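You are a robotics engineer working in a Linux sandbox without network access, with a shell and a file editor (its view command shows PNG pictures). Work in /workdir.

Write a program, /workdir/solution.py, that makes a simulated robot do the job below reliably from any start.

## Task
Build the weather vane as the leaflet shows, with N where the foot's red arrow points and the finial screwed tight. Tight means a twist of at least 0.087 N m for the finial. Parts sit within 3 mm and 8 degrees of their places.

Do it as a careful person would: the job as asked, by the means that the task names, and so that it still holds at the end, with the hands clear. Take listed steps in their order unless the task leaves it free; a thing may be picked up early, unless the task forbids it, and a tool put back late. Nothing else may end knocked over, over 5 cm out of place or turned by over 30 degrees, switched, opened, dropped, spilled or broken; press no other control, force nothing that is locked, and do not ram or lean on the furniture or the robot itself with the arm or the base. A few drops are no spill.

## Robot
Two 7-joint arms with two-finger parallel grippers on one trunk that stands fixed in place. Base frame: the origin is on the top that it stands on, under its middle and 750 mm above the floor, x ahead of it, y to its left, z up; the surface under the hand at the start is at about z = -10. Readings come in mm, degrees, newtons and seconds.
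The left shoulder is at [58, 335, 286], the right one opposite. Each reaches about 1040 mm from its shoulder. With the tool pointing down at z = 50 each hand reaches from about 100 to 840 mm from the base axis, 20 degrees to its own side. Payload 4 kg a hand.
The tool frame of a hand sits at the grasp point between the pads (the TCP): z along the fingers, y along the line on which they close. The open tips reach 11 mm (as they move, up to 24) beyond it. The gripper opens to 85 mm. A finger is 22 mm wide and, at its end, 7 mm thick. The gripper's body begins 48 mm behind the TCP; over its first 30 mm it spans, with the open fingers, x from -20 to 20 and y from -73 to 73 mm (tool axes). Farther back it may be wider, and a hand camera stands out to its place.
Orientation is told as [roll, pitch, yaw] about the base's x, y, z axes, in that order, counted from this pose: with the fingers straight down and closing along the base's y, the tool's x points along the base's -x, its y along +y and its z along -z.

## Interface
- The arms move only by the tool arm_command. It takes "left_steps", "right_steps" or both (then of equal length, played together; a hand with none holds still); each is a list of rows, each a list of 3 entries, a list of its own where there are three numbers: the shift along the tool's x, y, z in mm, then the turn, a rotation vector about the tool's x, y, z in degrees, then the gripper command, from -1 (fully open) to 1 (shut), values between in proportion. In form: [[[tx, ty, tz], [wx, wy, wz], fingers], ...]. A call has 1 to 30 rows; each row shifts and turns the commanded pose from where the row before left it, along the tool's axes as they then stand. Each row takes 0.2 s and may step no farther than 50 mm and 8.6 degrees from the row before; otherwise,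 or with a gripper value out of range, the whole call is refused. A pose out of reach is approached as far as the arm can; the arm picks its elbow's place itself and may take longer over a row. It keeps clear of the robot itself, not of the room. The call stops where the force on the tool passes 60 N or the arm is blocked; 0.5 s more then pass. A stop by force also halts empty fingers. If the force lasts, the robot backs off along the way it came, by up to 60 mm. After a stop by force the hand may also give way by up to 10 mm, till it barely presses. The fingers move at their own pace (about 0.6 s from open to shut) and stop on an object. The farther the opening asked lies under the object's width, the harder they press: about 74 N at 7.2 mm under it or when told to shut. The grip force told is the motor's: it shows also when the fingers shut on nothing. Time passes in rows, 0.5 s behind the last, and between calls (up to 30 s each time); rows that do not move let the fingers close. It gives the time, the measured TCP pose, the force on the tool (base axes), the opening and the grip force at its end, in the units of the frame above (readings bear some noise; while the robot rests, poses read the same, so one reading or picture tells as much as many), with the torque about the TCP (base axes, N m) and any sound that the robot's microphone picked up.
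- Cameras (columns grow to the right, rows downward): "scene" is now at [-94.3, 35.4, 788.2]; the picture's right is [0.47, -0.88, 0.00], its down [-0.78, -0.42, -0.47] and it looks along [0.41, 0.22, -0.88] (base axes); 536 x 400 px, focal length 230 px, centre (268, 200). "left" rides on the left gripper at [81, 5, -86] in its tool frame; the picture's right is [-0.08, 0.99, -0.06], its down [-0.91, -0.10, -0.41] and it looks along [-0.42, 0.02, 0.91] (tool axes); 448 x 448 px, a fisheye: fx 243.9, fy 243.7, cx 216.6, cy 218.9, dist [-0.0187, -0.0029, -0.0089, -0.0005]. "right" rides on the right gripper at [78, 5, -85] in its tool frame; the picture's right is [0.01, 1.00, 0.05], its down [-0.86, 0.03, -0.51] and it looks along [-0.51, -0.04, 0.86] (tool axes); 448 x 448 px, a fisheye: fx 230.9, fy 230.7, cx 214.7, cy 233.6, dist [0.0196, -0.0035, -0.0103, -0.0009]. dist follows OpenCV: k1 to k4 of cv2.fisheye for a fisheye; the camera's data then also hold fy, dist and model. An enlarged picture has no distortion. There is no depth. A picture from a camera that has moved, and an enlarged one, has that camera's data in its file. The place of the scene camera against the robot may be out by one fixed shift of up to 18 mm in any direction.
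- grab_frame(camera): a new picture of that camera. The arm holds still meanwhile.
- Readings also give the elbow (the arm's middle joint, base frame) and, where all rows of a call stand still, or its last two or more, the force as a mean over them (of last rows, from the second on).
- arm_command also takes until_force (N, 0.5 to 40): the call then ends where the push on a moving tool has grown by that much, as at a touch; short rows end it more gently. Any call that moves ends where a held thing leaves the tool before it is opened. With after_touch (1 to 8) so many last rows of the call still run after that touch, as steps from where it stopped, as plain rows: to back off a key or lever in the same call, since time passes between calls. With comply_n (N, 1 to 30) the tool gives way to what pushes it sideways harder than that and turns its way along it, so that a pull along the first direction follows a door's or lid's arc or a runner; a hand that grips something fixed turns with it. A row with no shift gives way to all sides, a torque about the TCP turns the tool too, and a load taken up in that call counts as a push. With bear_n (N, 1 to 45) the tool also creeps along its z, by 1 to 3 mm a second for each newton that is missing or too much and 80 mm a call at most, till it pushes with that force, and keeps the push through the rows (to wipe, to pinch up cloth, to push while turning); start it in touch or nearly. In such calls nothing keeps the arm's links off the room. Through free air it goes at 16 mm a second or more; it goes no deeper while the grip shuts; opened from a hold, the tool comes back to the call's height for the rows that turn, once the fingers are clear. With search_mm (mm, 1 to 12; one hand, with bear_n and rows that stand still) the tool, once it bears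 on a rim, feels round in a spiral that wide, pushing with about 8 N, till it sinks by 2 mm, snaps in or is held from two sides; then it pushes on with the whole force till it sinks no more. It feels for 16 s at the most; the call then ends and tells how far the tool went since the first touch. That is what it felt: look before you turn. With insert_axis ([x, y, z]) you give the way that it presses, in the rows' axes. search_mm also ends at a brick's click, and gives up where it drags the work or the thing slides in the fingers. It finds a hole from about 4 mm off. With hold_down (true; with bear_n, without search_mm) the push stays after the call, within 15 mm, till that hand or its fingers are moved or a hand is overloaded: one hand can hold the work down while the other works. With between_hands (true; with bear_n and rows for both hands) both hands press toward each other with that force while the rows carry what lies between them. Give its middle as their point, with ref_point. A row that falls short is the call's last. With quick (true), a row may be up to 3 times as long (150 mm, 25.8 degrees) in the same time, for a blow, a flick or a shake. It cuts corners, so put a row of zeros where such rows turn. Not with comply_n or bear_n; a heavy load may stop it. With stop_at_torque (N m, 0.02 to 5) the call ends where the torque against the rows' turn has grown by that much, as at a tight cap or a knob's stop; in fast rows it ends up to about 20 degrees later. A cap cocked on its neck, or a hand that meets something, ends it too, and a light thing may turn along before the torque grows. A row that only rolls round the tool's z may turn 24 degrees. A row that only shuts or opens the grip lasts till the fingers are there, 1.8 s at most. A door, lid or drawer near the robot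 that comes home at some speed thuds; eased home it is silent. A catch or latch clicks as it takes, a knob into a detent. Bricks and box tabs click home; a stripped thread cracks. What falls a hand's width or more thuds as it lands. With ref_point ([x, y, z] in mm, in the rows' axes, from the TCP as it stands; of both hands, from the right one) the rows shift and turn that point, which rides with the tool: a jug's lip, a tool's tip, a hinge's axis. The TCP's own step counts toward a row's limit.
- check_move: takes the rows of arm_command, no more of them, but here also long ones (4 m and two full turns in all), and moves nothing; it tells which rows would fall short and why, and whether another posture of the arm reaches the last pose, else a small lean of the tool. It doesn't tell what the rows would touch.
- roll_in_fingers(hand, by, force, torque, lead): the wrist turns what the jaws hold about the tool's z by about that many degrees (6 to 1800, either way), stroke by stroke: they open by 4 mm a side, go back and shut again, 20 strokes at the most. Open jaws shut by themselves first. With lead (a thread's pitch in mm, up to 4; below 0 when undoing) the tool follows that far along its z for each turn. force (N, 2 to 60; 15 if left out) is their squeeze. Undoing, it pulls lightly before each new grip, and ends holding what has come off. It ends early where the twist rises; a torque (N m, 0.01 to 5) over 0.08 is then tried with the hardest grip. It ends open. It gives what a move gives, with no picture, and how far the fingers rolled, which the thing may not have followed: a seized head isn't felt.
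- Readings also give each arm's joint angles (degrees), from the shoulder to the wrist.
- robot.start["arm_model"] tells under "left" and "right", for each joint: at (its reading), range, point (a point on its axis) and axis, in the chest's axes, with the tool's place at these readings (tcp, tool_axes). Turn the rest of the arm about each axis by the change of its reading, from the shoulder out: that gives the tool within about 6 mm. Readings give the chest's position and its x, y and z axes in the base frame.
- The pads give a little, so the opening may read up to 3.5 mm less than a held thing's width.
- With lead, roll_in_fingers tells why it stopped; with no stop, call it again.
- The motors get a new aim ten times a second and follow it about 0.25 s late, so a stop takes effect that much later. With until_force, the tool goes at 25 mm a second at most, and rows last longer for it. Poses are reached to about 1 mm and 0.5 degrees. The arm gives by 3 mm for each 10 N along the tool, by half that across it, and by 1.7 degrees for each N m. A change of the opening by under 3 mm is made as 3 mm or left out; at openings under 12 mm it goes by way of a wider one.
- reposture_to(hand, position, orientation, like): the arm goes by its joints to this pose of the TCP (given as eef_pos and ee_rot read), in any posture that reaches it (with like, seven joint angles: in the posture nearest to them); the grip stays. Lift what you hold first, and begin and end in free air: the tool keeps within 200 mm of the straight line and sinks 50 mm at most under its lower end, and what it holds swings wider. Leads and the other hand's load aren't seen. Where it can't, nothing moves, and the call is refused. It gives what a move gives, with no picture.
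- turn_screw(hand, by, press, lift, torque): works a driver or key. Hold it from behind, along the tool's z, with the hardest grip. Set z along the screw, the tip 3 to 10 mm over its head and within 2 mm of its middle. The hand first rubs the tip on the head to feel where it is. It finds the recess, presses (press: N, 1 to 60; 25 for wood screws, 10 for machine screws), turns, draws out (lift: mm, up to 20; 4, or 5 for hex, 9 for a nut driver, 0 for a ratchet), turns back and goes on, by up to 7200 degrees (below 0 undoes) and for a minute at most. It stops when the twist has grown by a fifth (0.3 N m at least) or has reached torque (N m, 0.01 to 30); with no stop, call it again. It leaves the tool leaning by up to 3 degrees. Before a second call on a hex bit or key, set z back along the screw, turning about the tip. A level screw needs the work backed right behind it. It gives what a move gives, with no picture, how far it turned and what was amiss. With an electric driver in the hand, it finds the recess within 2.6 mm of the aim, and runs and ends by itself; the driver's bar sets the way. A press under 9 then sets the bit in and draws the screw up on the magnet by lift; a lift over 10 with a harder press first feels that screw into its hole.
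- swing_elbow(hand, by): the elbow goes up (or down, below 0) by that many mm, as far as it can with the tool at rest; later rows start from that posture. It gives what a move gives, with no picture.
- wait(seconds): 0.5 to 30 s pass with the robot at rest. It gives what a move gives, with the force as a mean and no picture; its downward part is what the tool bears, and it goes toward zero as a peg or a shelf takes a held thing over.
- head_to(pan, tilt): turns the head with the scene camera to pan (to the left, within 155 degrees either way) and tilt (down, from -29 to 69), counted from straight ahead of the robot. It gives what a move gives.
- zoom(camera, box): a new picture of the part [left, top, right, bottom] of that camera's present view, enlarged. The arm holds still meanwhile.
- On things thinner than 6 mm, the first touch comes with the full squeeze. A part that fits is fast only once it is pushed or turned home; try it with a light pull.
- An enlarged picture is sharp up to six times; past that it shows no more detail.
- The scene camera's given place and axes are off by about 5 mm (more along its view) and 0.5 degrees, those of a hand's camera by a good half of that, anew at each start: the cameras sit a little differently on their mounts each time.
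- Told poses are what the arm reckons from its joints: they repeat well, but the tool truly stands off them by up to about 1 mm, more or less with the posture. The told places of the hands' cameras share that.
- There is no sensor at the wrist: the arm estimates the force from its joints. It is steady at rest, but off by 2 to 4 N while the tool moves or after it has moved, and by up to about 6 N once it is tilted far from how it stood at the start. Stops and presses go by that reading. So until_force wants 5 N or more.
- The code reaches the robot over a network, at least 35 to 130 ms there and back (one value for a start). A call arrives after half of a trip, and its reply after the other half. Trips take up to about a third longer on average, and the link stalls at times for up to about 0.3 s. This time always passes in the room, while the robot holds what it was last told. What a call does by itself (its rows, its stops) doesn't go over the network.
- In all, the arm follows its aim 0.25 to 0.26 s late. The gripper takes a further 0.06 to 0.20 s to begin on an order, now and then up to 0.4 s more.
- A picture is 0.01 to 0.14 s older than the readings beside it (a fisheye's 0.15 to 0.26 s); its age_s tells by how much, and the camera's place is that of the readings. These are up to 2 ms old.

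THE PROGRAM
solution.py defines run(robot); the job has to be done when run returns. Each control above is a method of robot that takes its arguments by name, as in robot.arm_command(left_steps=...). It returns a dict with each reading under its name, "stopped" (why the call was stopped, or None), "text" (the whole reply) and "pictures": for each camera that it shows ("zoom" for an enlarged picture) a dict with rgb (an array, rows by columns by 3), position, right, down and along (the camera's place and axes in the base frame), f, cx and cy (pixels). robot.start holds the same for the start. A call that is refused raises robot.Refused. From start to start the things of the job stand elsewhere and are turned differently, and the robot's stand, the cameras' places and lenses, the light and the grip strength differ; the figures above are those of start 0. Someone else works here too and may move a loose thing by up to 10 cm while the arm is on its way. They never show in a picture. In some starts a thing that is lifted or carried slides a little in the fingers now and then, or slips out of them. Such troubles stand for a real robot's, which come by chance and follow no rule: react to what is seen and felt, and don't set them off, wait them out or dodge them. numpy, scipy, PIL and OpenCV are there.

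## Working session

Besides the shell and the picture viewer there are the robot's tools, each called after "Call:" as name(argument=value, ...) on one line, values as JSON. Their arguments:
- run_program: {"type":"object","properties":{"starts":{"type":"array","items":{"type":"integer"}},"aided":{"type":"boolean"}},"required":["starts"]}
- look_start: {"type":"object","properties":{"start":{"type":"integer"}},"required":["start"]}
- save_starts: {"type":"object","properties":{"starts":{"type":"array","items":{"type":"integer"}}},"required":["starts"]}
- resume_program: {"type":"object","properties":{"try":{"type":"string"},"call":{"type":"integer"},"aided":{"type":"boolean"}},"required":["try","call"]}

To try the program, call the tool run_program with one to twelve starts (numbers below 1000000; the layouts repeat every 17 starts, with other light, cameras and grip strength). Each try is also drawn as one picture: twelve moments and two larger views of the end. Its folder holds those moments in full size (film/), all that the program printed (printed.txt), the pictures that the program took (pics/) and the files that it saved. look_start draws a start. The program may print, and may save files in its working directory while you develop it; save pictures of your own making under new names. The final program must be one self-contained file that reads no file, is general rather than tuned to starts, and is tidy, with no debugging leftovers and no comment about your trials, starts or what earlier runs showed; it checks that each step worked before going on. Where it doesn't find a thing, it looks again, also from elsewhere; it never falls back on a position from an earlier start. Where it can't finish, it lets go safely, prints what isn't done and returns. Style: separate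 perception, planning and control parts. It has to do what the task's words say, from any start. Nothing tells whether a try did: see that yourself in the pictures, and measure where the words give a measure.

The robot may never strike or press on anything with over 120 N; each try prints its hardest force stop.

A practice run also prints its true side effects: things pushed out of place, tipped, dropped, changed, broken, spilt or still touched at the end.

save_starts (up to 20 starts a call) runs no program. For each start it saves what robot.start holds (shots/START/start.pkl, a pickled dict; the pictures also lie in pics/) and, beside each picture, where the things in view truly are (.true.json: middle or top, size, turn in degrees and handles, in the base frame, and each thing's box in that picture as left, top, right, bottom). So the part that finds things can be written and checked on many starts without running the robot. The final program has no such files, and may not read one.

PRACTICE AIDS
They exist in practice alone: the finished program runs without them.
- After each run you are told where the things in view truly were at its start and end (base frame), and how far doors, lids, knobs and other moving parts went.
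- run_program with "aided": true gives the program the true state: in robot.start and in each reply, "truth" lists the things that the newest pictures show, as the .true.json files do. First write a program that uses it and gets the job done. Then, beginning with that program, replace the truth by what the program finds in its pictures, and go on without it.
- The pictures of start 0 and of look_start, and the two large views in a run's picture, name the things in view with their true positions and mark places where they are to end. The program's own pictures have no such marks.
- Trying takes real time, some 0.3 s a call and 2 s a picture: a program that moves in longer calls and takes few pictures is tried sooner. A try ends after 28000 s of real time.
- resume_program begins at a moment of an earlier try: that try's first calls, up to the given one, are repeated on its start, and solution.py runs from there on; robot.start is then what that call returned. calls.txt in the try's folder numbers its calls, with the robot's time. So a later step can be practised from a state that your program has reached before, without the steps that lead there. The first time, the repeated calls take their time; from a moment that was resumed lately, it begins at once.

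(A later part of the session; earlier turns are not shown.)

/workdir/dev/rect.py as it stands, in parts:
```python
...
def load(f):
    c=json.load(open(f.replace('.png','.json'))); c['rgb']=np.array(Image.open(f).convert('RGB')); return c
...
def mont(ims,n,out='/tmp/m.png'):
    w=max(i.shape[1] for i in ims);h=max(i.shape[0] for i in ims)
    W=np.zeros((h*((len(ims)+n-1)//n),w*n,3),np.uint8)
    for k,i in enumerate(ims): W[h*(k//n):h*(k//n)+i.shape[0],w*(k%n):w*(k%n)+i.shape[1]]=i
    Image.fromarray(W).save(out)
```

```bash
cd /workdir && cat dev/common.py dev/viz.py dev/rect.py dev/mont.py dev/lib0.py dev/explore.py dev/bundle.py
```

```text
import sys,glob,pickle,time
sys.path.insert(0,'/workdir/dev')
for _f in sorted(glob.glob('/workdir/src/*.py')): exec(compile(open(_f).read(),_f,'exec'),globals())
from viz import *
np.set_printoptions(precision=2, suppress=True, linewidth=170)
import cv2, numpy as np
from rect import mont
def overlay(pic,matches,sc=1,gamma=.7,text=None,crop=None):
    im=(255*(pic.rgb/255)**gamma).astype(np.uint8); o=np.zeros(2)
    if crop:
        P=np.concatenate([m.pixels for m in matches]); c=(P.min(0)+P.max(0))/2; w=np.ptp(P,axis=0).max()*.55+4; o=c-w; sc=crop/(2*w)
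        im=cv2.warpAffine(im,np.array([[sc,0,-o[0]*sc],[0,sc,-o[1]*sc]]),(crop,crop),flags=cv2.INTER_CUBIC)
    else: im=cv2.warpAffine(im,np.array([[sc,0,0],[0,sc,0.]]),(int(im.shape[1]*sc),int(im.shape[0]*sc)),flags=cv2.INTER_CUBIC)
    for m in matches:
        for p,d,s in zip(m.pixels,m.offsets,m.strength):
            ok=abs(d)<max(1.2,.4/m.grain) and s>.2
            cv2.circle(im,tuple(np.round((p-o)*sc*16).astype(int)),9,(0,255,0) if ok else (255,0,255),-1,cv2.LINE_AA,4)
    if text: cv2.putText(im,text,(2,12),0,.4,(0,0,255),1)
    return im
import numpy as np, json, cv2
from PIL import Image
def load(f):
    c=json.load(open(f.replace('.png','.json'))); c['rgb']=np.array(Image.open(f).convert('RGB')); return c
def proj(c,X):
    d=(np.asarray(X,float)-c['position'])@np.array([c['right'],c['down'],c['along']]).T
    if c.get('model')=='fisheye':
        r=np.hypot(d[...,0],d[...,1]); th=np.arctan2(r,d[...,2]); k=c['dist']
        td=th*(1+k[0]*th**2+k[1]*th**4+k[2]*th**6+k[3]*th**8); s=td/np.maximum(r,1e-9)
    else: s=1/d[...,2]
    return np.stack([c['cx']+c['f']*s*d[...,0],c['cy']+c.get('fy',c['f'])*s*d[...,1]],-1)
def ray(c,u,v):
    x=(u-c['cx'])/c['f'];y=(v-c['cy'])/c.get('fy',c['f'])
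    if c.get('model')=='fisheye':
        x,y=cv2.fisheye.undistortPoints(np.array([[[x,y]]],float),np.eye(3),np.array(c['dist']))[0,0]
    d=np.array([x,y,1])@np.array([c['right'],c['down'],c['along']]); return d/np.linalg.norm(d)
def hit(c,u,v,ax,val):
    d=ray(c,u,v); p=np.array(c['position']); return p+d*(val-p[ax])/d[ax]
def rect(c,O,ex,ey,xr,yr,ppm,grid,gamma=1):
    xs=np.arange(xr[0],xr[1],1/ppm); ys=np.arange(yr[1],yr[0],-1/ppm)
    X=np.array(O,float)+xs[None,:,None]*np.array(ex,float)+ys[:,None,None]*np.array(ey,float)
    uv=(proj(c,X)-0.5).astype(np.float32)
    im=cv2.remap(c['rgb'],uv[...,0],uv[...,1],cv2.INTER_CUBIC)
    im=(255*(im/255.)**gamma).astype(np.uint8)
    if grid:
        o=im.copy()
        for x in np.arange(np.ceil(xr[0]/grid)*grid,xr[1],grid):
            p=int(round((x-xr[0])*ppm)); cv2.line(o,(p,0),(p,9999),(0,255,255),1)
        for y in np.arange(np.ceil(yr[0]/grid)*grid,yr[1],grid):
            p=int(round((yr[1]-y)*ppm)); cv2.line(o,(0,p),(9999,p),(0,255,255),1)
        im=cv2.addWeighted(o,.3,im,.7,0)
        for x in np.arange(np.ceil(xr[0]/grid)*grid,xr[1],grid):
            cv2.putText(im,'%g'%x,(int((x-xr[0])*ppm)+1,10),0,.35,(0,0,255),1)
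        for y in np.arange(np.ceil(yr[0]/grid)*grid,yr[1],grid):
            cv2.putText(im,'%g'%y,(0,int((yr[1]-y)*ppm)-1),0,.35,(0,0,255),1)
    return im
def mont(ims,n,out='/tmp/m.png'):
    w=max(i.shape[1] for i in ims);h=max(i.shape[0] for i in ims)
    W=np.zeros((h*((len(ims)+n-1)//n),w*n,3),np.uint8)
    for k,i in enumerate(ims): W[h*(k//n):h*(k//n)+i.shape[0],w*(k%n):w*(k%n)+i.shape[1]]=i
    Image.fromarray(W).save(out)
import sys
from PIL import Image
out=sys.argv[1]; n=int(sys.argv[2]); fs=sys.argv[3:]
sc=1
if fs[0].startswith('x'): sc=float(fs[0][1:]); fs=fs[1:]
ims=[Image.open(f).convert('RGB') for f in fs]
ims=[i.resize((int(i.width*sc),int(i.height*sc)),Image.LANCZOS) for i in ims]
w=max(i.width for i in ims);h=max(i.height for i in ims)
W=Image.new('RGB',(w*n,h*((len(ims)+n-1)//n)))
for k,i in enumerate(ims): W.paste(i,(w*(k%n),h*(k//n)))
W.save(out)
import numpy as np, pickle, time
from scipy.spatial.transform import Rotation as Rot
np.set_printoptions(precision=2, suppress=True, linewidth=160)
DOWN=np.diag([-1.,1.,-1.])
def rot(axis,deg): return Rot.from_euler(axis,deg,degrees=True).as_matrix()
def tool(yaw,tilt=0):
    # yaw 0: camera toward -x.  tilt>0: camera comes on top
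    return rot('z',yaw)@rot('y',tilt)@DOWN
class H:
    def __init__(s,robot):
        s.r=robot; s.st=dict(robot.start); s.g={'left':-1,'right':-1}; s.truth={}
        s.cam={}
        s.upd(robot.start)
        for h in ('left','right'):
            p=robot.start['pictures'].get(h) or robot.grab_frame(camera=h)['pictures'][h]; P,R=s.pose(h)
            s.cam[h]=(R.T@(p['position']-P),R.T@np.array([p['right'],p['down'],p['along']]).T,p)
    def upd(s,r):
        s.st.update(r)
        for t in r.get('truth') or []: s.truth[t['name']]=t
        return r
    def pose(s,h):
        return np.array(s.st[h+'_eef_pos']), Rot.from_euler('xyz',s.st[h+'_ee_rot'],degrees=True).as_matrix()@DOWN
    def rows(s,h,P,R,v=45,w=8):
        P0,R0=s.pose(h); rv=Rot.from_matrix(R0.T@R).as_rotvec()
        n=int(max(1,np.ceil(np.linalg.norm(P-P0)/v),np.ceil(np.degrees(np.linalg.norm(rv))/w)))
        out=[]
        for i in range(n):
            Ri=R0@Rot.from_rotvec(rv*i/n).as_matrix()
            out.append([list(map(float,Ri.T@(P-P0)/n)),list(map(float,np.degrees(rv)/n)),s.g[h]])
        return out
    def move(s,h,P,R=None,v=45,w=8,say=True,**k):
        P=np.array(P,float)
        if R is None: R=s.pose(h)[1]
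        rows=s.rows(h,P,R,v,w)
        for i in range(0,len(rows),30):
            r=s.upd(s.r.arm_command(**{h+'_steps':rows[i:i+30]},**k))
            if r['stopped']: break
        if say: s.say(h,P,R)
        return r
    def say(s,h,P=None,R=None):
        r=s.st;P1,R1=s.pose(h)
        print(h,'t',r['time'],'pos',P1,'err',None if P is None else (P1-P,round(np.degrees(Rot.from_matrix(R1.T@R).magnitude()),2)),'q',r[h+'_joint angles'],'F',r[h+'_force'],'gap',r[h+'_finger_gap'],r[h+'_finger_force'],r['stopped'])
    def repo(s,h,P,R,like=None):
        k={} if like is None else {'like':[float(x) for x in like]}
        try:
            s.upd(s.r.reposture_to(hand=h,position=[float(x) for x in P],orientation=[float(x) for x in Rot.from_matrix(R@DOWN).as_euler('xyz',degrees=True)],**k))
        except s.r.Refused as e:
            print('refused',e); return False
        s.say(h,np.array(P),R); return True
    def grip(s,h,mm):
        s.g[h]=float(np.clip(1-2*mm/85,-1,1))
        return s.upd(s.r.arm_command(**{h+'_steps':[[[0,0,0],[0,0,0],s.g[h]]]}))
    def zoom(s,h,X,rad):
        P,R=s.pose(h); c,Rc,p=s.cam[h]
        d=(R@Rc).T@(np.array(X)-P-R@c); th=np.arctan2(np.hypot(d[0],d[1]),d[2])
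        k=p['dist']; td=th*(1+k[0]*th**2+k[1]*th**4+k[2]*th**6+k[3]*th**8)
        u=np.array([p['cx'],p['cy']])+p['f']*td*d[:2]/np.hypot(d[0],d[1])
        w=max(30,p['f']*rad/np.linalg.norm(d))
        return s.upd(s.r.zoom(camera=h,box=[float(np.clip(x,0,448)) for x in (u[0]-w,u[1]-w,u[0]+w,u[1]+w)]))
    def viewpose(s,h,X,dist,az,el_from_vertical):
        # camera at azimuth az from the thing, looking at it along a ray 10 deg from tool z
        c=s.cam[h][0]; ray=np.array([-np.sin(np.radians(15)),0,np.cos(np.radians(15))])
        R=tool(az,el_from_vertical+15) if el_from_vertical>=-15 else None
        C=np.array(X)-R@ray*dist
        return C-R@c,R
import time
np.set_printoptions(precision=1, suppress=True, linewidth=160)
def tip_reach(gap): return 11+np.sqrt(57.15**2-(gap/2-4.9)**2)-43.04
class Ex:
    def __init__(s,robot,foot):
        s.h=H(robot); s.r=robot
        st=robot.start; chest=shift(st['chest position']); chest[:3,:3]=np.transpose(st['chest axes'])
        s.arm={k:Arm(st['arm_model'][k],chest) for k in('left','right')}
        s.foot=np.array(foot,float); s.tz=s.h.truth['compass cross']['foot_top_z'][0]
    def q(s,k): return np.array(s.h.st[k+'_joint angles'])
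    def solids(s,k,skip=None):
        o='left' if k=='right' else 'right'
        S=MAST+s.arm[o].solids(s.q(o))+[capsule(s.foot,s.foot+190*Z,25),box(shift(s.foot),(-85,-85,0),(85,85,12)),box(np.eye(4),(770,-2000,-100),(900,2000,2000))]
        for n,t in s.h.truth.items():
            if n!=skip: S.append(box(shift(t['centre'])@turn(Z,t['yaw']),-np.array(t['size'])/2,np.array(t['size'])/2))
        return S
    def goto(s,k,tools,floor=5,skip=None,clear=12,gap=85,pref=0):
        S=s.solids(k,skip); sp=hand_spheres(gap); a=s.arm[k]
        c=placed(tools,sp[:,:3]); ok=(clearance(c,sp[:,3],S+a.column)>clear)&((c[...,2]-sp[:,3]).min(1)>s.tz+floor+5)
        t0=time.time()
        q,cost=a.reach(tools,S,s.q(k)); cost[~ok]=np.inf; cost=cost+pref
        for i in np.argsort(cost)[:3]:
            if not np.isfinite(cost[i]): break
            e=a.follow(q[i:i+1],tools[i:i+1])[0][0]
            way=a.route(s.q(k),e,sp,S,s.tz+floor)
            if way is None: print('no route'); continue
            t1=time.time(); ts=s.h.st['time']
            for j,w in enumerate(way):
                T=a.chain(w[None])[2][0]
                try: s.h.upd(s.r.reposture_to(hand=k,position=T[:3,3].tolist(),orientation=Rotation.from_matrix((T@TOOL_DOWN)[:3,:3]).as_euler('xyz',degrees=True).tolist(),like=w.tolist()))
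                except s.r.Refused as x: print('refused',x); return False
            print(k,'plan %.1f real %.1f sim %.1f'%(t1-t0,time.time()-t1,s.h.st['time']-ts),len(way),'dq',s.q(k)-e,s.h.st['stopped'])
            return True
        print('unreachable'); return False
    def look(s,k,P,rad,az,tilt,dist,off=20,name=''):
        ray=np.array([-np.sin(np.radians(off)),0,np.cos(np.radians(off))])
        c=s.h.cam[k][0]
        tools=np.array([shift(P)@turn(Z,a)@turn(Y,tilt)@TOOL_DOWN@shift(-c-ray*dist) for a in az])
        if s.goto(k,tools):
            r=s.h.zoom(k,P,rad); p=r['pictures']['zoom']
            s.log.append(dict(name=name,hand=k,pic=p,pose=s.h.pose(k),gap=s.h.st[k+'_finger_gap'])); return True
    log=[]
import sys; sys.path.insert(0,'/workdir/dev')
from common import *
La,T=pickle.load(open('dev/views5.pkl','rb')); Lb,_=pickle.load(open('dev/views5b.pkl','rb')); k=1.069
P=dict(bx=14.5,by=9,bz=13,cx=16,cy=10,cz=16.5,th=8,
 plate=6,pw=60,pb=1,sq=4.5,sqtop=72,top=196,rod=4,a0=26,a1=54,aw=19,
 hub=13,hubz=26,aw2=6,az0=0,az1=10,e0=71,e1=99,ew=10,ez1=10,t0=78,t1=92,tw=3.5,tz=21,hole=7,
 cr=26,ch=8.5,cr2=13,cH=20,cb=8,
 f1=15,f2=16,fr2=13,fn=7,fz3=19,fr4=9.7,fz4=24,fr5=9.2,fz5=28,fr6=1.3,fb=4.5,
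 r1=.8,rb=5.3,s1=.8,sb=8.3,l1=.8,lb=5.3,bb=5.3,hz=26,rz0=8,rz1=16,ax=70,at=10,ax1=110,ah=26)
def build(n,P):
    g=type('P',(),P)
    if n in 'NESW':
        st=SHAPES[n].pieces[2:]
        return Shape([block((-g.bx,g.bx),(-g.by,g.by),(0,g.bz)),block((-g.cx,g.cx),(-g.cy,g.cy),(g.bz,g.cz))]+[np.column_stack([s[:,0],np.sign(s[:,1])*g.th/2,s[:,2]]) for s in st])
    if n=='foot':
        w=g.pw-g.pb
        return Shape([np.concatenate([block((-g.pw,g.pw),(-g.pw,g.pw),(0,g.plate-g.pb)),block((-w,w),(-w,w),(g.plate,))]),block((-g.sq,g.sq),(-g.sq,g.sq),(g.plate,g.sqtop)),lathe((g.rod,g.sqtop),(g.rod,g.top-1),(g.rod-1,g.top))],[(np.array([(-g.aw,g.a0,g.plate),(g.aw,g.a0,g.plate),(0,g.a1,g.plate)]),Z)])
    if n=='compass cross':
        return Shape([block((-g.hub,g.hub),(-g.hub,g.hub),(0,g.hubz))]+fourfold(block((g.hub,g.e0),(-g.aw2,g.aw2),(g.az0,g.az1)),block((g.e0,g.e1),(-g.ew,g.ew),(g.az0,g.ez1)),
          np.concatenate([block((g.t0,g.t1),(-g.tw,g.tw),(g.ez1,g.tz-1)),block((g.t0+1,g.t1-1),(1-g.tw,g.tw-1),(g.tz,))])),bore(g.hole,g.hubz,4))
    if n=='rain cone': return Shape([lathe((g.cr,0),(g.cr,g.ch),(g.cr2,g.cH))],bore(g.cb,g.cH))
    if n=='finial': return Shape([lathe((13,0),(14,1),(14,g.f1),(g.fr2,g.f2),(g.fn,g.fz3)),lathe((g.fn,g.fz3),(g.fr4,g.fz4),(g.fr5,g.fz5),(g.fr6,42))],[(circle(g.fb,0),-Z)])
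    if n=='bearing ring': return Shape([tube(14,10,g.r1)],bore(g.rb,10))
    if n=='short sleeve': return Shape([tube(13,22,g.s1)],bore(g.sb,22))
    if n=='long sleeve': return Shape([tube(9,40,g.l1)],bore(g.lb,40))
    if n=='copper ball': return Shape(SHAPES[n].pieces,bore(g.bb,30))
    if n=='fish vane': return Shape([tube(11,g.hz,.8),block((-30,g.ax),(-4,4),(g.rz0,g.rz1)),slab([(g.ax,0),(g.ax,g.ah),(g.ax1,g.ah/2)],g.at)]+SHAPES[n].pieces[3:],bore(5.3,g.hz))
V=[]
for l in La[:42]:
    n=' '.join(l['name'].split()[:-1]) or 'foot'; V.append((n[0].upper() if 'letter' in n else n,l))
for l in Lb[13:49]: V.append(('compass cross' if l['name']=='cross' else 'foot',l))
names=sorted({n for n,l in V}); pose={}
for n in names:
    t=[t for m,t in T.items() if m==n or ('letter' in m and m[0].upper()==n)]
    if n=='foot': pose[n]=shift([304,-172,-10])@turn(Z,-77)
    elif n=='finial': pose[n]=shift(t[0]['centre'])@turn(Z,-132)@turn(Y,109)@shift(-21*k*Z)
    else: pose[n]=shift(t[0]['centre'][:2]+[-10])@turn(Z,t[0]['yaw'])
corr={'left':np.zeros(6),'right':np.zeros(6)}
keyof=lambda l:tuple(np.round(l['pose'][0]/5))
off={keyof(l):np.zeros(3) for n,l in V}
pn=list(P); P0=dict(P)
verts=lambda s:np.concatenate([s.corners]+[m[0] for m in s.marks])
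idx={};c=0
for key,w in [(h,6) for h in corr]+[(n,6) for n in names]+[(o,3) for o in off]+[('P',len(pn))]: idx[key]=np.arange(c,c+w); c+=w
for it,search in enumerate((8,8,6,5,4,3,3,2,2,1.5,1.2,1,.8,.8,.8)):
    H=np.zeros((c,c)); b=np.zeros(c); sh={}; dv={}; res=[]
    for n in names:
        s0=build(n,P); sh[n]=s0.scaled(k)
        if it==0: globals().setdefault('DV',{})[n]=np.array([(verts(build(n,{**P,p:P[p]+.01}))-verts(s0))*k/.01 for p in pn])
    for n,l in V:
        pic=Picture(l['pic'],nudged(np.eye(4),corr[l['hand']])); s=sh[n]; T0=shift(off[keyof(l)])@pose[n]
        m=match_edges(pic,s,T0,(),search); res.append((pic,m))
        if len(m.points)<3: continue
        J=np.zeros((len(m.points),c)); f=lambda px:((px-m.pixels)*m.normals).sum(-1)*m.grain/.01
        for j,e in enumerate(np.eye(6)*.01):
            J[:,idx[n][j]]=f(pic.project(m.points,nudged(T0,e)))
            J[:,idx[l['hand']][j]]=f(pic.project(m.points,pic.pose@inverse(pic.told@nudged(np.eye(4),corr[l['hand']]+e))@T0))
        J[:,idx[keyof(l)]]=J[:,idx[n][:3]]
        A=s.ends[:,0];D=s.ends[:,1]-A; t=np.clip(((m.points[:,None]-A)*D).sum(2)/(D*D).sum(1),0,1); e=length(m.points[:,None]-A-t[...,None]*D).argmin(1); t=t[np.arange(len(e)),e][:,None]
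        vs=verts(s); i0=length(A[e][:,None]-vs).argmin(1); i1=length(s.ends[e,1][:,None]-vs).argmin(1)
        J[:,idx['P']]=f(pic.project(m.points+.01*(DV[n][:,i0]*(1-t)+DV[n][:,i1]*t),T0)).T
        r=m.offsets*m.grain; w=m.strength/(0.5+2*m.grain)**2/(1+(r/max(search/2.5,m.grain))**2)**2
        H+=J.T*w@J; b+=J.T*w@r
    def prior(i,s,v): H[i,i]+=1/np.asarray(s,float)**2; b[i]-=v/np.asarray(s,float)**2
    for h in corr: prior(idx[h],[2.5]*3+[.3]*3,corr[h])
    for o in off: prior(idx[o],.05 if it<4 else .3,off[o])
    for n in names: prior(idx[n],[5,5,5,3,3,3] if n=='finial' else [5,5,.1,1e-3,1e-3,3],np.array([0,0,0 if n=='finial' else pose[n][2,3]+10,0,0,0]))
    prior(idx['P'],.01 if it<3 else 1.5,np.array([P[p]-P0[p] for p in pn]))
    d=np.linalg.solve(H,b)
    for h in corr: corr[h]+=d[idx[h]]
    for o in off: off[o]+=d[idx[o]]
    for n in names: pose[n]=nudged(pose[n],d[idx[n]])
    for p,x in zip(pn,d[idx['P']]): P[p]+=x
print(corr); print(' '.join(f'{p}={v:.2f}' for p,v in P.items()))
print('offsets rms',np.std(list(off.values()),0),np.abs(list(off.values())).max(0))
for n in names: print(n,pose[n][:3,3],round(heading(pose[n]),1),round(lean(pose[n]),1),[round(float(support([r[1]])),2) for (a,l),r in zip(V,res) if a==n])
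pickle.dump((corr,pose),open('dev/bundle5.pkl','wb'))
mont([overlay(res[i][0],[res[i][1]],crop=380,text=str(i),gamma=.6) for i in map(int,sys.argv[1:])],4)
```

```bash
cd /workdir && ls shots/0 shots/0/pics && cat shots/0/pics/000_scene.true.json | head -c 3000; echo; python3 dev/mont.py /tmp/m.png 3 $(for i in 0 1 2 3 4 5 6 7 8; do echo shots/$i/pics/000_scene.png; done); python3 dev/mont.py /tmp/m2.png 3 $(for i in 9 10 11 12 13 14 15 16; do echo shots/$i/pics/000_scene.png; done)
```

```text
shots/0:
pics
start.pkl

shots/0/pics:
000_left.json
000_left.png
000_left.true.json
000_right.json
000_right.png
000_right.true.json
000_scene.json
000_scene.png
000_scene.true.json
{"time_s": 0.0, "things": [{"name": "rain cone", "centre": [311.0, 738.0, 1.0], "size": [54.0, 54.0, 21.0], "yaw": -103.0, "tilt": 0, "foot_top_z": [-10.0, 11.0]}, {"name": "short sleeve", "centre": [475.0, 684.0, 2.0], "size": [27.0, 27.0, 23.0], "yaw": 147.0, "tilt": 0, "foot_top_z": [-10.0, 13.0], "box": [197, 118, 204, 126]}, {"name": "compass cross", "centre": [285.0, 452.0, 4.0], "size": [207.0, 207.0, 27.0], "yaw": -41.0, "tilt": 0, "foot_top_z": [-10.0, 17.0], "box": [205, 153, 244, 194]}, {"name": "copper ball", "centre": [314.0, 150.0, 6.0], "size": [38.0, 38.0, 31.0], "yaw": -40.0, "tilt": 0, "foot_top_z": [-10.0, 22.0], "box": [284, 192, 294, 201]}, {"name": "long sleeve", "centre": [469.0, 471.0, 11.0], "size": [19.0, 19.0, 42.0], "yaw": -106.0, "tilt": 0, "foot_top_z": [-10.0, 32.0], "box": [236, 133, 241, 143]}, {"name": "bearing ring", "centre": [291.0, 671.0, -5.0], "size": [29.0, 29.0, 10.0], "yaw": 109.0, "tilt": 0, "foot_top_z": [-10.0, 1.0], "box": [175, 148, 182, 155]}, {"name": "fish vane", "centre": [287.0, 13.0, 14.0], "size": [232.0, 23.0, 48.0], "yaw": -39.0, "tilt": 0, "foot_top_z":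 [-10.0, 38.0], "box": [290, 206, 347, 232]}, {"name": "north letter", "centre": [455.0, 158.0, 20.0], "size": [33.0, 21.0, 59.0], "yaw": 102.0, "tilt": 0, "foot_top_z": [-10.0, 49.0], "box": [298, 161, 308, 174]}, {"name": "east letter", "centre": [461.0, 308.0, 20.0], "size": [33.0, 21.0, 59.0], "yaw": 112.0, "tilt": 0, "foot_top_z": [-10.0, 49.0], "box": [266, 147, 275, 159]}, {"name": "south letter", "centre": [255.0, -66.0, 20.0], "size": [33.0, 21.0, 59.0], "yaw": -80.0, "tilt": 0, "foot_top_z": [-10.0, 49.0], "box": [331, 229, 345, 240]}, {"name": "west letter", "centre": [90.0, 68.0, 20.0], "size": [42.0, 21.0, 59.0], "yaw": 168.0, "tilt": 0, "foot_top_z": [-10.0, 49.0], "box": [277, 250, 288, 265]}, {"name": "finial", "centre": [127.0, -36.0, 1.0], "size": [29.0, 29.0, 44.0], "yaw": 127.0, "tilt": 107, "foot_top_z": [-23.0, 26.0], "box": [309, 260, 323, 271]}, {"name": "leaflet", "centre": [621.0, 167.0, 120.0], "size": [410.0, 188.0, 259.0], "yaw": -105.0, "tilt": 0, "foot_top_z": [-10.0, 249.0], "box": [267, 62, 390, 183]}]}
```

View /tmp/m.png

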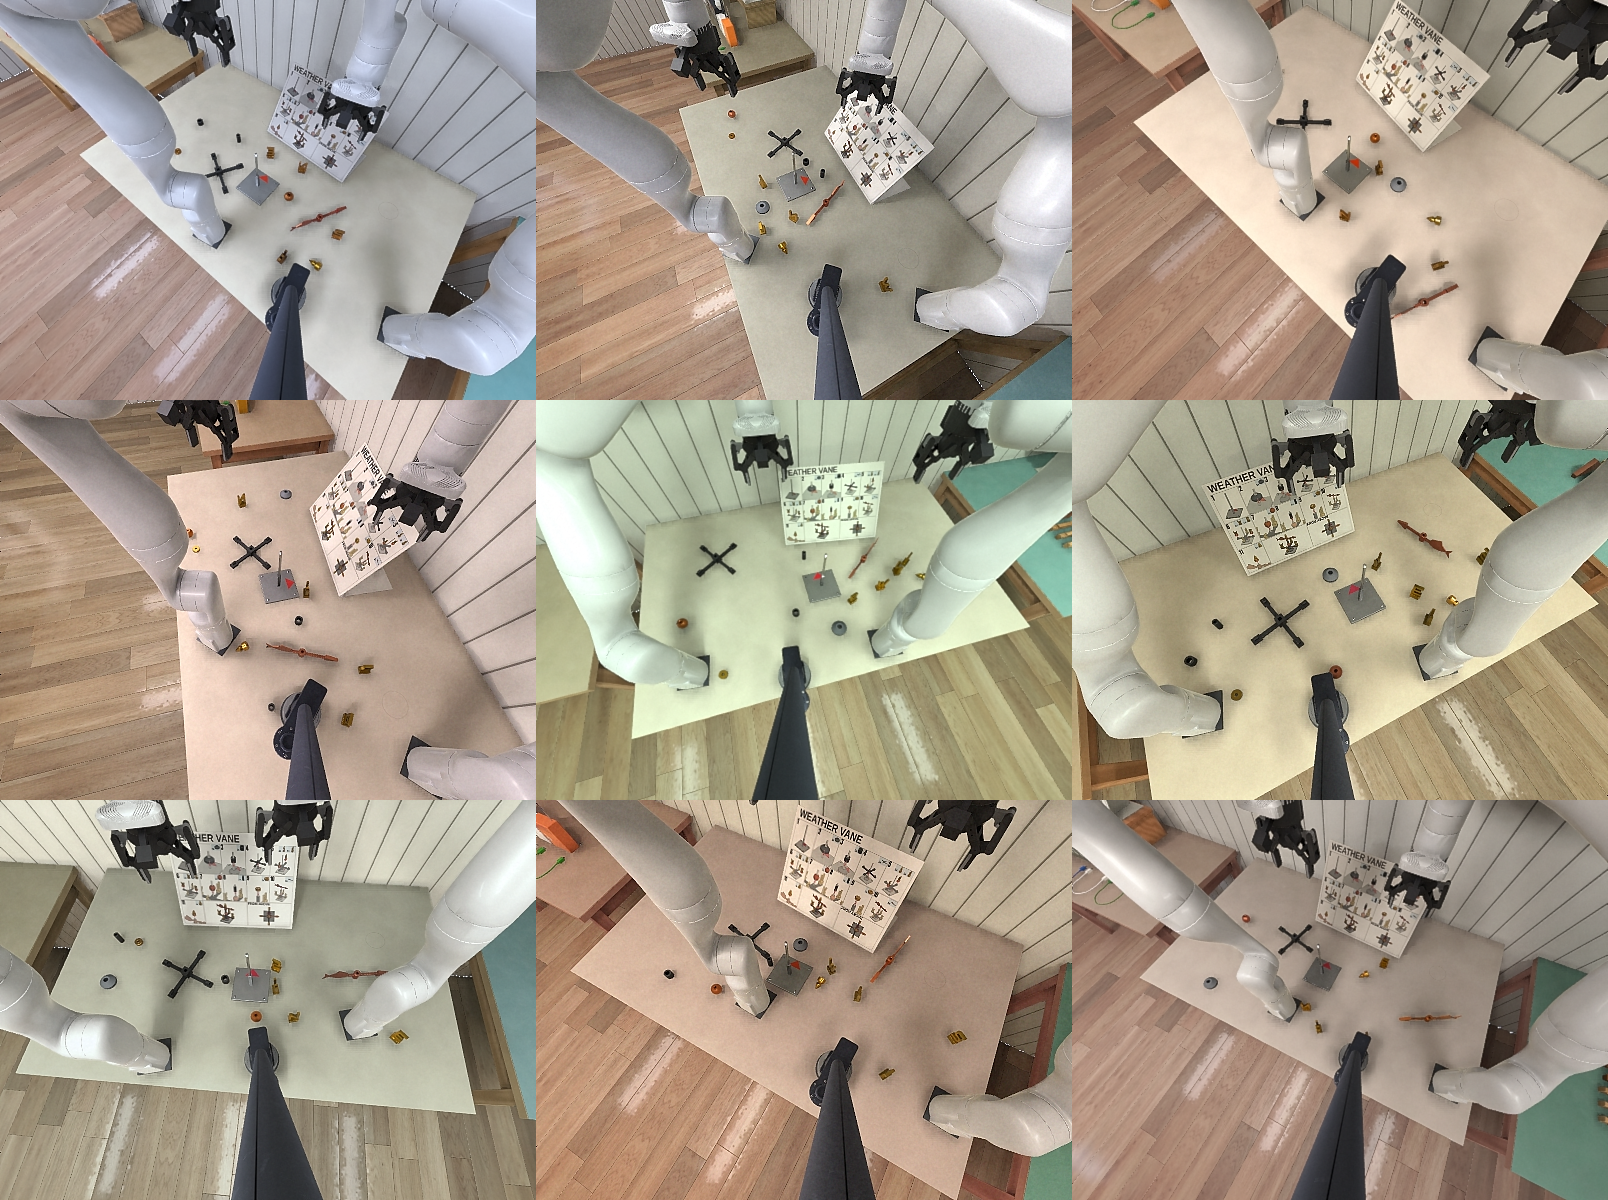

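View /tmp/m2.png

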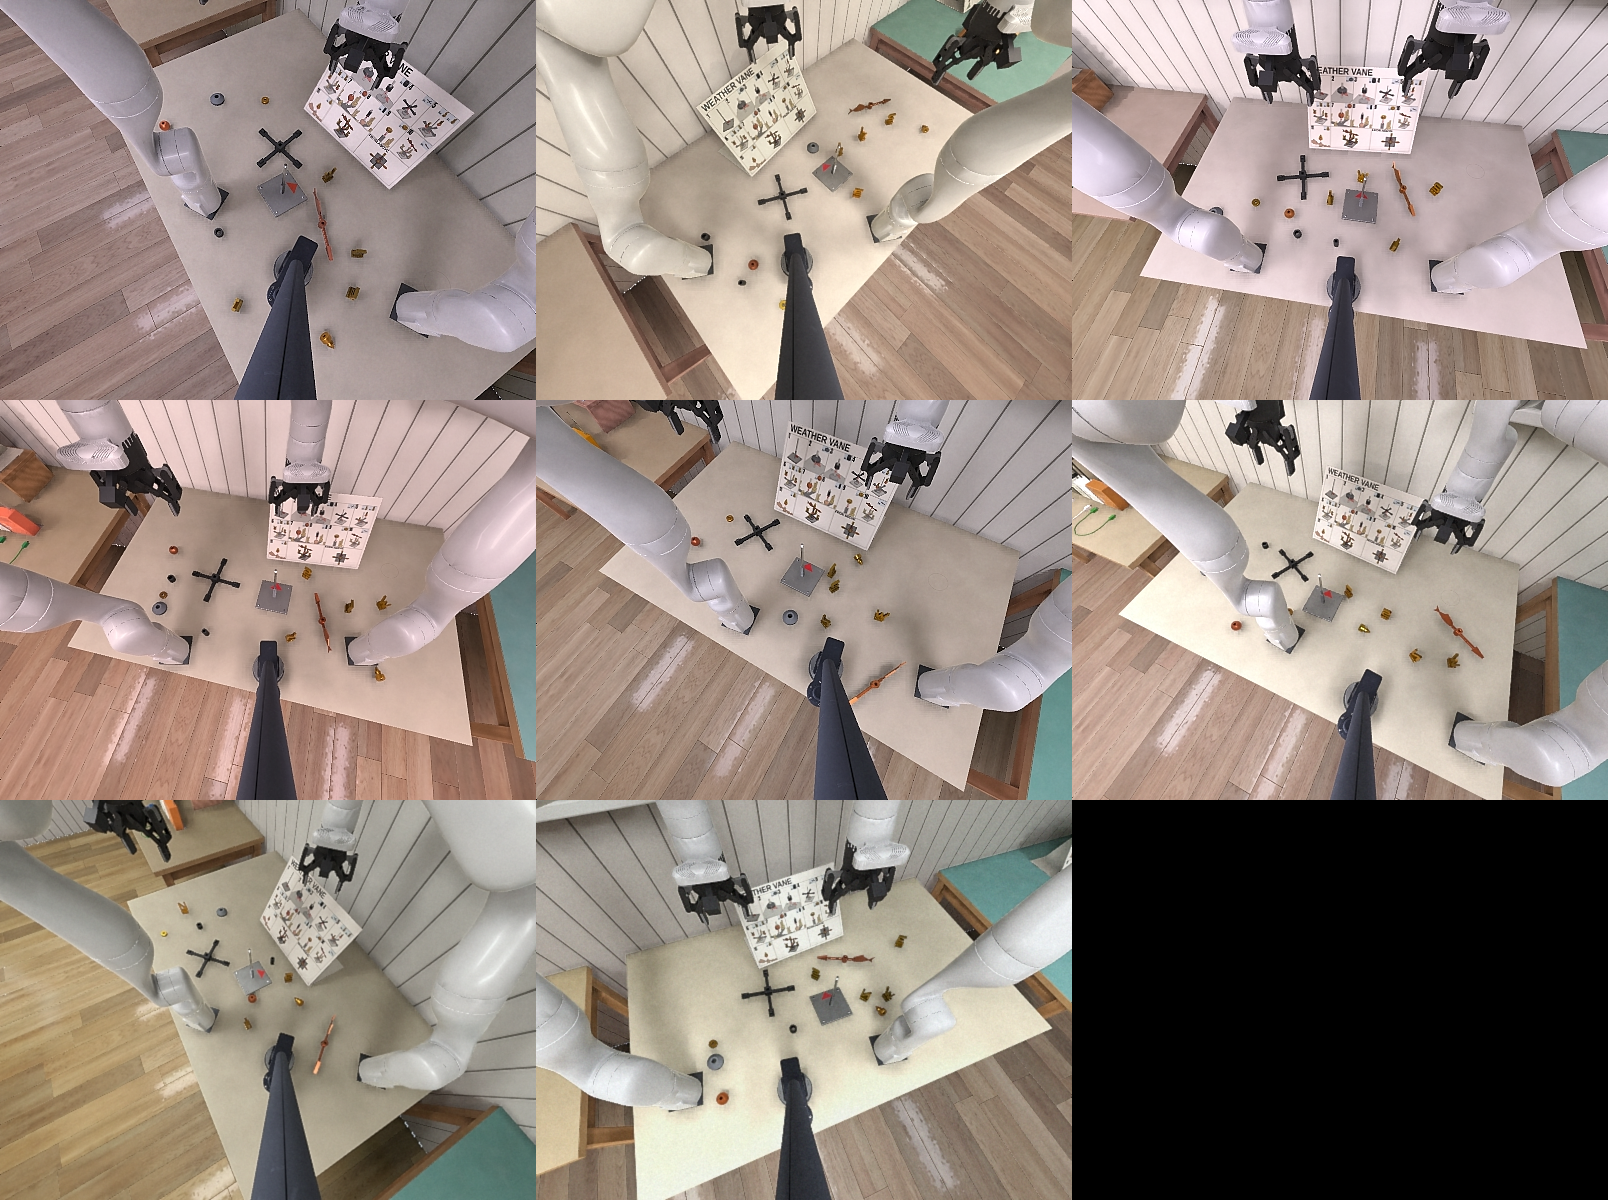

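```bash
cd /workdir && cat > /tmp/t.py <<'E'
import sys; sys.path.insert(0,'/workdir/dev')
from common import *
import json,os
lay={}
for s in sorted(map(int,os.listdir('shots'))):
    for f in glob.glob(f'shots/{s}/pics/*.true.json'):
        for t in json.load(open(f))['things']:
            lay.setdefault(s%17,{})[t['name']]=t
pickle.dump(lay,open('dev/layouts.pkl','wb'))
for k in sorted(lay):
    print(k,' | '.join(f"{n.split()[0][:4]} {t['centre'][0]:.0f},{t['centre'][1]:.0f},{t['yaw']:.0f}" for n,t in sorted(lay[k].items())), len(lay[k]))
L,T=pickle.load(open('dev/views5b.pkl','rb'))
from PIL import Image
Image.fromarray(L[0]['pic']['rgb']).resize((1100,1100),Image.LANCZOS).save('/tmp/m.png')
st=pickle.load(open('shots/0/start.pkl','rb'))
print({k:v for k,v in st.items() if k not in('pictures','text')})
print({k:v for k,v in st['pictures']['left'].items() if k!='rgb'})
E
python3 /tmp/t.py; ls runs/003_start2/pics | head -50
```

```text
0 bear 291,671,109 | comp 285,452,-41 | copp 314,150,-40 | east 461,308,112 | fini 131,-34,82 | fish 287,13,-39 | leaf 621,167,-105 | long 469,471,-106 | nort 455,158,102 | rain 311,738,-103 | shor 475,684,147 | sout 255,-66,-80 | west 90,68,168 13
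1 bear 543,611,10 | comp 576,352,-114 | copp 670,672,164 | east 331,358,50 | fini 102,179,-131 | fish 325,85,158 | leaf 597,-18,-139 | long 450,135,-127 | nort 225,186,74 | rain 234,320,47 | shor 495,223,-38 | sout 145,281,-146 | west 84,-178,-148 13
2 bear 364,822,161 | comp 284,533,-51 | copp 386,296,13 | east 160,-99,-34 | fini 269,-16,108 | fish 52,-120,-26 | long 82,561,-131 | nort 104,193,-67 | rain 299,134,-160 | shor 393,770,44 | sout 298,212,-131 | west 221,832,-52 12
3 bear 295,618,-75 | comp 396,430,-15 | copp 336,688,-167 | east 52,-115,-169 | fini 67,244,145 | fish 151,79,-69 | leaf 624,135,-138 | long -30,75,-99 | nort 586,607,151 | rain 743,482,-105 | shor 241,139,-160 | sout 206,-103,123 | west 347,168,-150 13
4 bear 41,234,-5 | comp 520,260,132 | copp 243,378,-131 | east 380,-524,-49 | fini 308,-563,56 | fish 420,-352,135 | leaf 638,-243,-92 | long 471,-106,4 | nort 341,-471,-3 | rain 140,-184,-114 | shor 222,-36,76 | sout 241,-258,115 | west 280,-382,94 13
5 bear 92,242,-60 | comp 285,94,28 | copp 91,-40,134 | east 282,-352,-130 | fini 227,-463,-135 | fish 501,-460,33 | leaf 630,7,-74 | long 312,284,-77 | nort 187,-358,144 | rain 421,-93,51 | shor 216,366,-63 | sout 362,-630,9 | west 422,-258,133 13
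6 bear 509,396,123 | comp 343,219,53 | copp 139,-3,-158 | east -4,-438,-149 | fini 133,-414,-170 | fish 236,-375,-95 | leaf 614,-4,-102 | long 528,462,115 | nort 114,-123,-89 | rain 356,498,0 | shor 294,85,-87 | sout 311,-101,53 | west 227,-84,-179 13
7 bear 187,709,6 | comp 240,491,170 | copp 23,466,62 | east 65,-139,152 | fini 222,178,174 | fish 430,9,170 | leaf 545,284,-94 | long 202,367,114 | nort 248,45,-161 | rain 326,318,27 | shor -17,646,17 | sout 277,-279,-122 | west 292,170,53 13
8 bear 233,526,2 | comp 375,463,-14 | copp 370,733,-163 | east 85,-14,34 | fini 330,96,-176 | fish 265,-207,117 | leaf 603,205,-94 | long 213,619,-132 | nort 97,248,111 | rain 20,672,-152 | shor 267,641,-19 | sout 419,41,-88 | west 42,165,40 13
9 bear 487,357,161 | comp 336,218,-19 | copp 220,605,-46 | east 20,-168,2 | fini -117,-162,-111 | fish 160,-16,-142 | leaf 531,-4,-112 | long 106,448,-150 | nort -153,90,7 | rain 410,513,-172 | shor -9,240,147 | sout 128,-141,113 | west 310,32,148 13
10 bear -122,64,-122 | comp 251,10,6 | copp 17,145,62 | east 205,-269,-114 | fini 460,-649,-71 | fish 622,-450,-79 | leaf 571,22,-49 | long -33,185,-147 | nort 404,-250,-172 | rain 449,-148,-98 | shor 144,302,154 | sout 520,-507,-88 | west 461,-364,11 13
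11 bear 269,362,114 | comp 404,201,101 | copp 232,222,-174 | east 146,-163,-27 | fini 163,-448,-88 | fish 377,-198,-161 | long 137,38,-88 | nort 303,78,176 | rain 208,502,131 | shor 159,178,-58 | sout 382,-322,-136 | west 410,-37,75 12
12 bear 283,424,20 | comp 356,220,-107 | copp 496,418,165 | east 226,-309,-9 | fini -13,-377,5 | fish 174,-202,7 | leaf 524,-196,-98 | long 125,230,92 | nort 108,-79,-69 | rain 225,427,46 | shor 355,402,170 | sout 374,-157,52 | west 239,-440,17 13
13 bear 446,570,36 | comp 421,429,-126 | copp 287,640,155 | east 336,85,-16 | fini 429,1,-70 | fish 5,-157,143 | leaf 619,182,-100 | long 207,653,-95 | nort 142,46,56 | rain 122,169,66 | shor 118,466,74 | sout 278,58,-38 | west 226,-122,90 13
14 bear 146,377,53 | comp 340,489,-113 | copp 5,510,92 | east 325,212,-116 | fini 219,91,-84 | fish 372,-212,-117 | long 152,697,-18 | nort 211,-104,51 | rain 143,793,-135 | shor 367,657,-95 | sout 307,46,89 | west 252,-223,-157 12
15 bear 386,675,-179 | comp 325,426,89 | copp 194,171,-28 | east 87,152,45 | fini 244,-8,53 | fish 106,-144,174 | leaf 535,56,-133 | long 388,145,-106 | nort 541,643,-59 | rain 594,470,140 | shor 475,533,-91 | sout 327,56,115 | west -134,-69,-169 13
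16 bear 199,245,-143 | comp 360,32,-91 | copp 17,219,111 | east 474,-539,-119 | fini 202,-352,19 | fish 443,-293,74 | leaf 612,-112,-75 | long 78,-20,-98 | nort 261,-315,45 | rain 136,239,169 | shor 193,-31,-128 | sout 389,-157,47 | west 246,-397,-166 13
{'stopped': None, 'time': 0.0, 'left_eef_pos': [341.6, 422.5, 443.0], 'left_ee_rot': [0.0, 0.0, 0.0], 'left_force': [0.0, 0.0, 0.0], 'left_moment': [0.0, 0.0, 0.0], 'left_finger_gap': 85.3, 'left_finger_force': 0.1, 'left_joint angles': [-19.1, -2.0, -0.6, 83.5, 0.0, 98.5, -161.5], 'left_elbow': [45.1, 330.1, 706.1], 'right_eef_pos': [371.7, 57.9, 343.3], 'right_ee_rot': [0.0, 0.0, 0.0], 'right_force': [0.0, 0.0, 0.0], 'right_moment': [0.0, 0.0, 0.0], 'right_finger_gap': 85.3, 'right_finger_force': 0.1, 'right_joint angles': [52.5, 25.8, 2.5, 66.4, -1.1, 87.9, 129.8], 'right_elbow': [176.2, -188.1, 665.1], 'chest position': [0.1, -0.3, 285.9], 'chest axes': [[1.0, 0.0, 0.0], [0.0, 1.0, 0.0], [0.0, 0.0, 1.0]], 'head pan, tilt': [28.3, 61.9], 'arm_model': {'left': {'at': [-19.11, -1.96, -0.59, 83.49, -0.01, 98.47, -161.47], 'range': [[-175.0, 175.0], [-126.0, 126.0], [-175.0, 175.0], [2.0, 145.0], [-175.0, 175.0], [-117.0, 117.0], [-175.0, 175.0]], 'point': [[60.0, 330.0, -128.3], [58.2, 335.1, 0.0], [49.4, 338.7, 210.3], [44.6, 330.4, 420.5], [242.1, 389.8, 451.2], [341.5, 422.9, 466.8], [341.6, 422.7, 299.4]], 'axis': [[0.0, 0.0, -1.0], [-0.3274, 0.9449, 0.0], [-0.0323, -0.0112, 0.9994], [-0.3177, 0.9482, 0.0004], [0.9379, 0.3141, 0.1472], [-0.3176, 0.9482, 0.0001], [0.0, 0.0001, -1.0]], 'slides': [False, False, False, False, False, False, False], 'tcp': [341.6, 422.8, 157.3], 'tool_axes': [[-1.0, 0.0001, 0.0], [0.0001, 1.0, 0.0001], [0.0, 0.0001, -1.0]]}, 'right': {'at': [52.53, 25.78, 2.53, 66.39, -1.09, 87.85, 129.8],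 'range': [[-175.0, 175.0], [-126.0, 126.0], [-175.0, 175.0], [2.0, 145.0], [-175.0, 175.0], [-117.0, 117.0], [-175.0, 175.0]], 'point': [[60.0, -330.0, -128.3], [64.3, -333.3, 0.0], [125.0, -264.5, 189.5], [175.8, -187.8, 378.8], [304.1, -23.7, 370.9], [371.7, 57.8, 366.9], [371.6, 57.9, 199.4]], 'axis': [[0.0, 0.0, 1.0], [-0.7937, 0.6083, 0.0], [-0.2646, -0.3452, -0.9004], [-0.7688, 0.6392, -0.0192], [-0.6394, -0.7679, 0.0375], [-0.7685, 0.6399, -0.0002], [-0.0002, 0.0001, 1.0]], 'slides': [False, False, False, False, False, False, False], 'tcp': [371.7, 57.9, 57.4], 'tool_axes': [[-1.0, -0.0004, -0.0002], [-0.0004, 1.0, -0.0001], [0.0002, -0.0001, -1.0]]}}}
{'position': array([261. , 427.6, 528.8]), 'right': array([0.08, 0.99, 0.06]), 'down': array([ 0.9 , -0.1 ,  0.41]), 'along': array([ 0.42,  0.02, -0.91]), 'f': 243.9, 'cx': 216.6, 'cy': 218.9, 'fy': 243.7, 'dist': array([-0.02, -0.  , -0.01, -0.  ]), 'model': 'fisheye', 'age_s': 0.186}
000_left.json
000_left.png
000_right.json
000_right.png
000_scene.json
000_scene.png
001_zoom.json
001_zoom.png
002_zoom.json
002_zoom.png
004_scene.json
004_scene.png
005_zoom.json
005_zoom.png
006_zoom.json
006_zoom.png
007_zoom.json
007_zoom.png
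008_zoom.json
008_zoom.png
009_zoom.json
009_zoom.png
010_zoom.json
010_zoom.png
011_zoom.json
011_zoom.png
```

View /tmp/m.png

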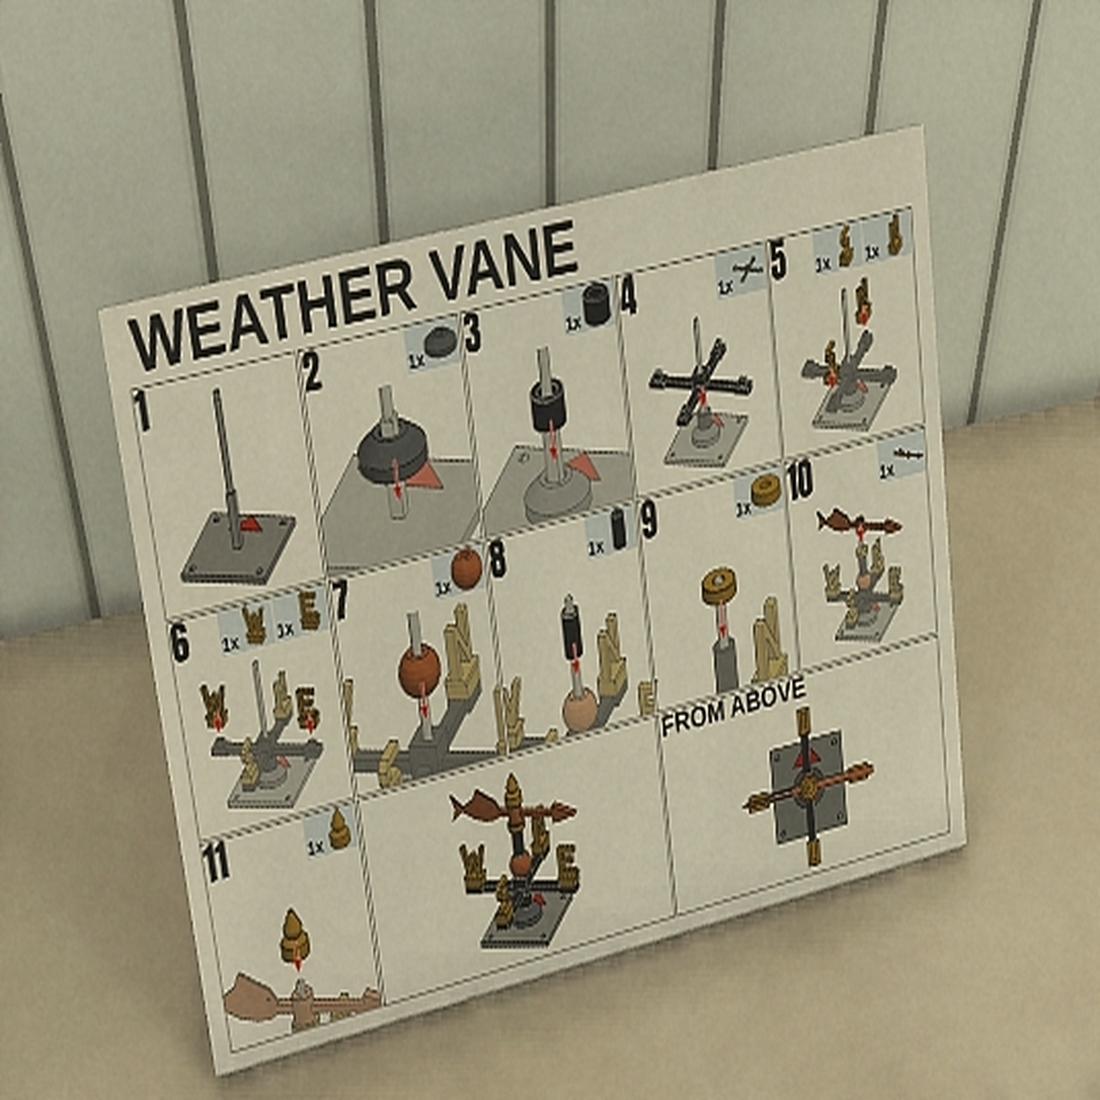

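```bash
cd /workdir && cat > /tmp/t.py <<'E'
import sys; sys.path.insert(0,'/workdir/dev')
from common import *
L,T=pickle.load(open('dev/views5b.pkl','rb'))
print([(i,l['name'],l['hand']) for i,l in enumerate(L[:14])])
ims=[]
for i in range(1,13):
    im=(255*(L[i]['pic']['rgb']/255)**.55).astype(np.uint8); cv2.putText(im,f"{i} {L[i]['pic']['position'].round()}",(2,14),0,.5,(0,0,255)); ims.append(im)
mont(ims,4)
E
python3 /tmp/t.py
```

```text
Traceback (most recent call last):
  File "/tmp/t.py", line 4, in <module>
    print([(i,l['name'],l['hand']) for i,l in enumerate(L[:14])])
                        ~^^^^^^^^
KeyError: 'hand'
```

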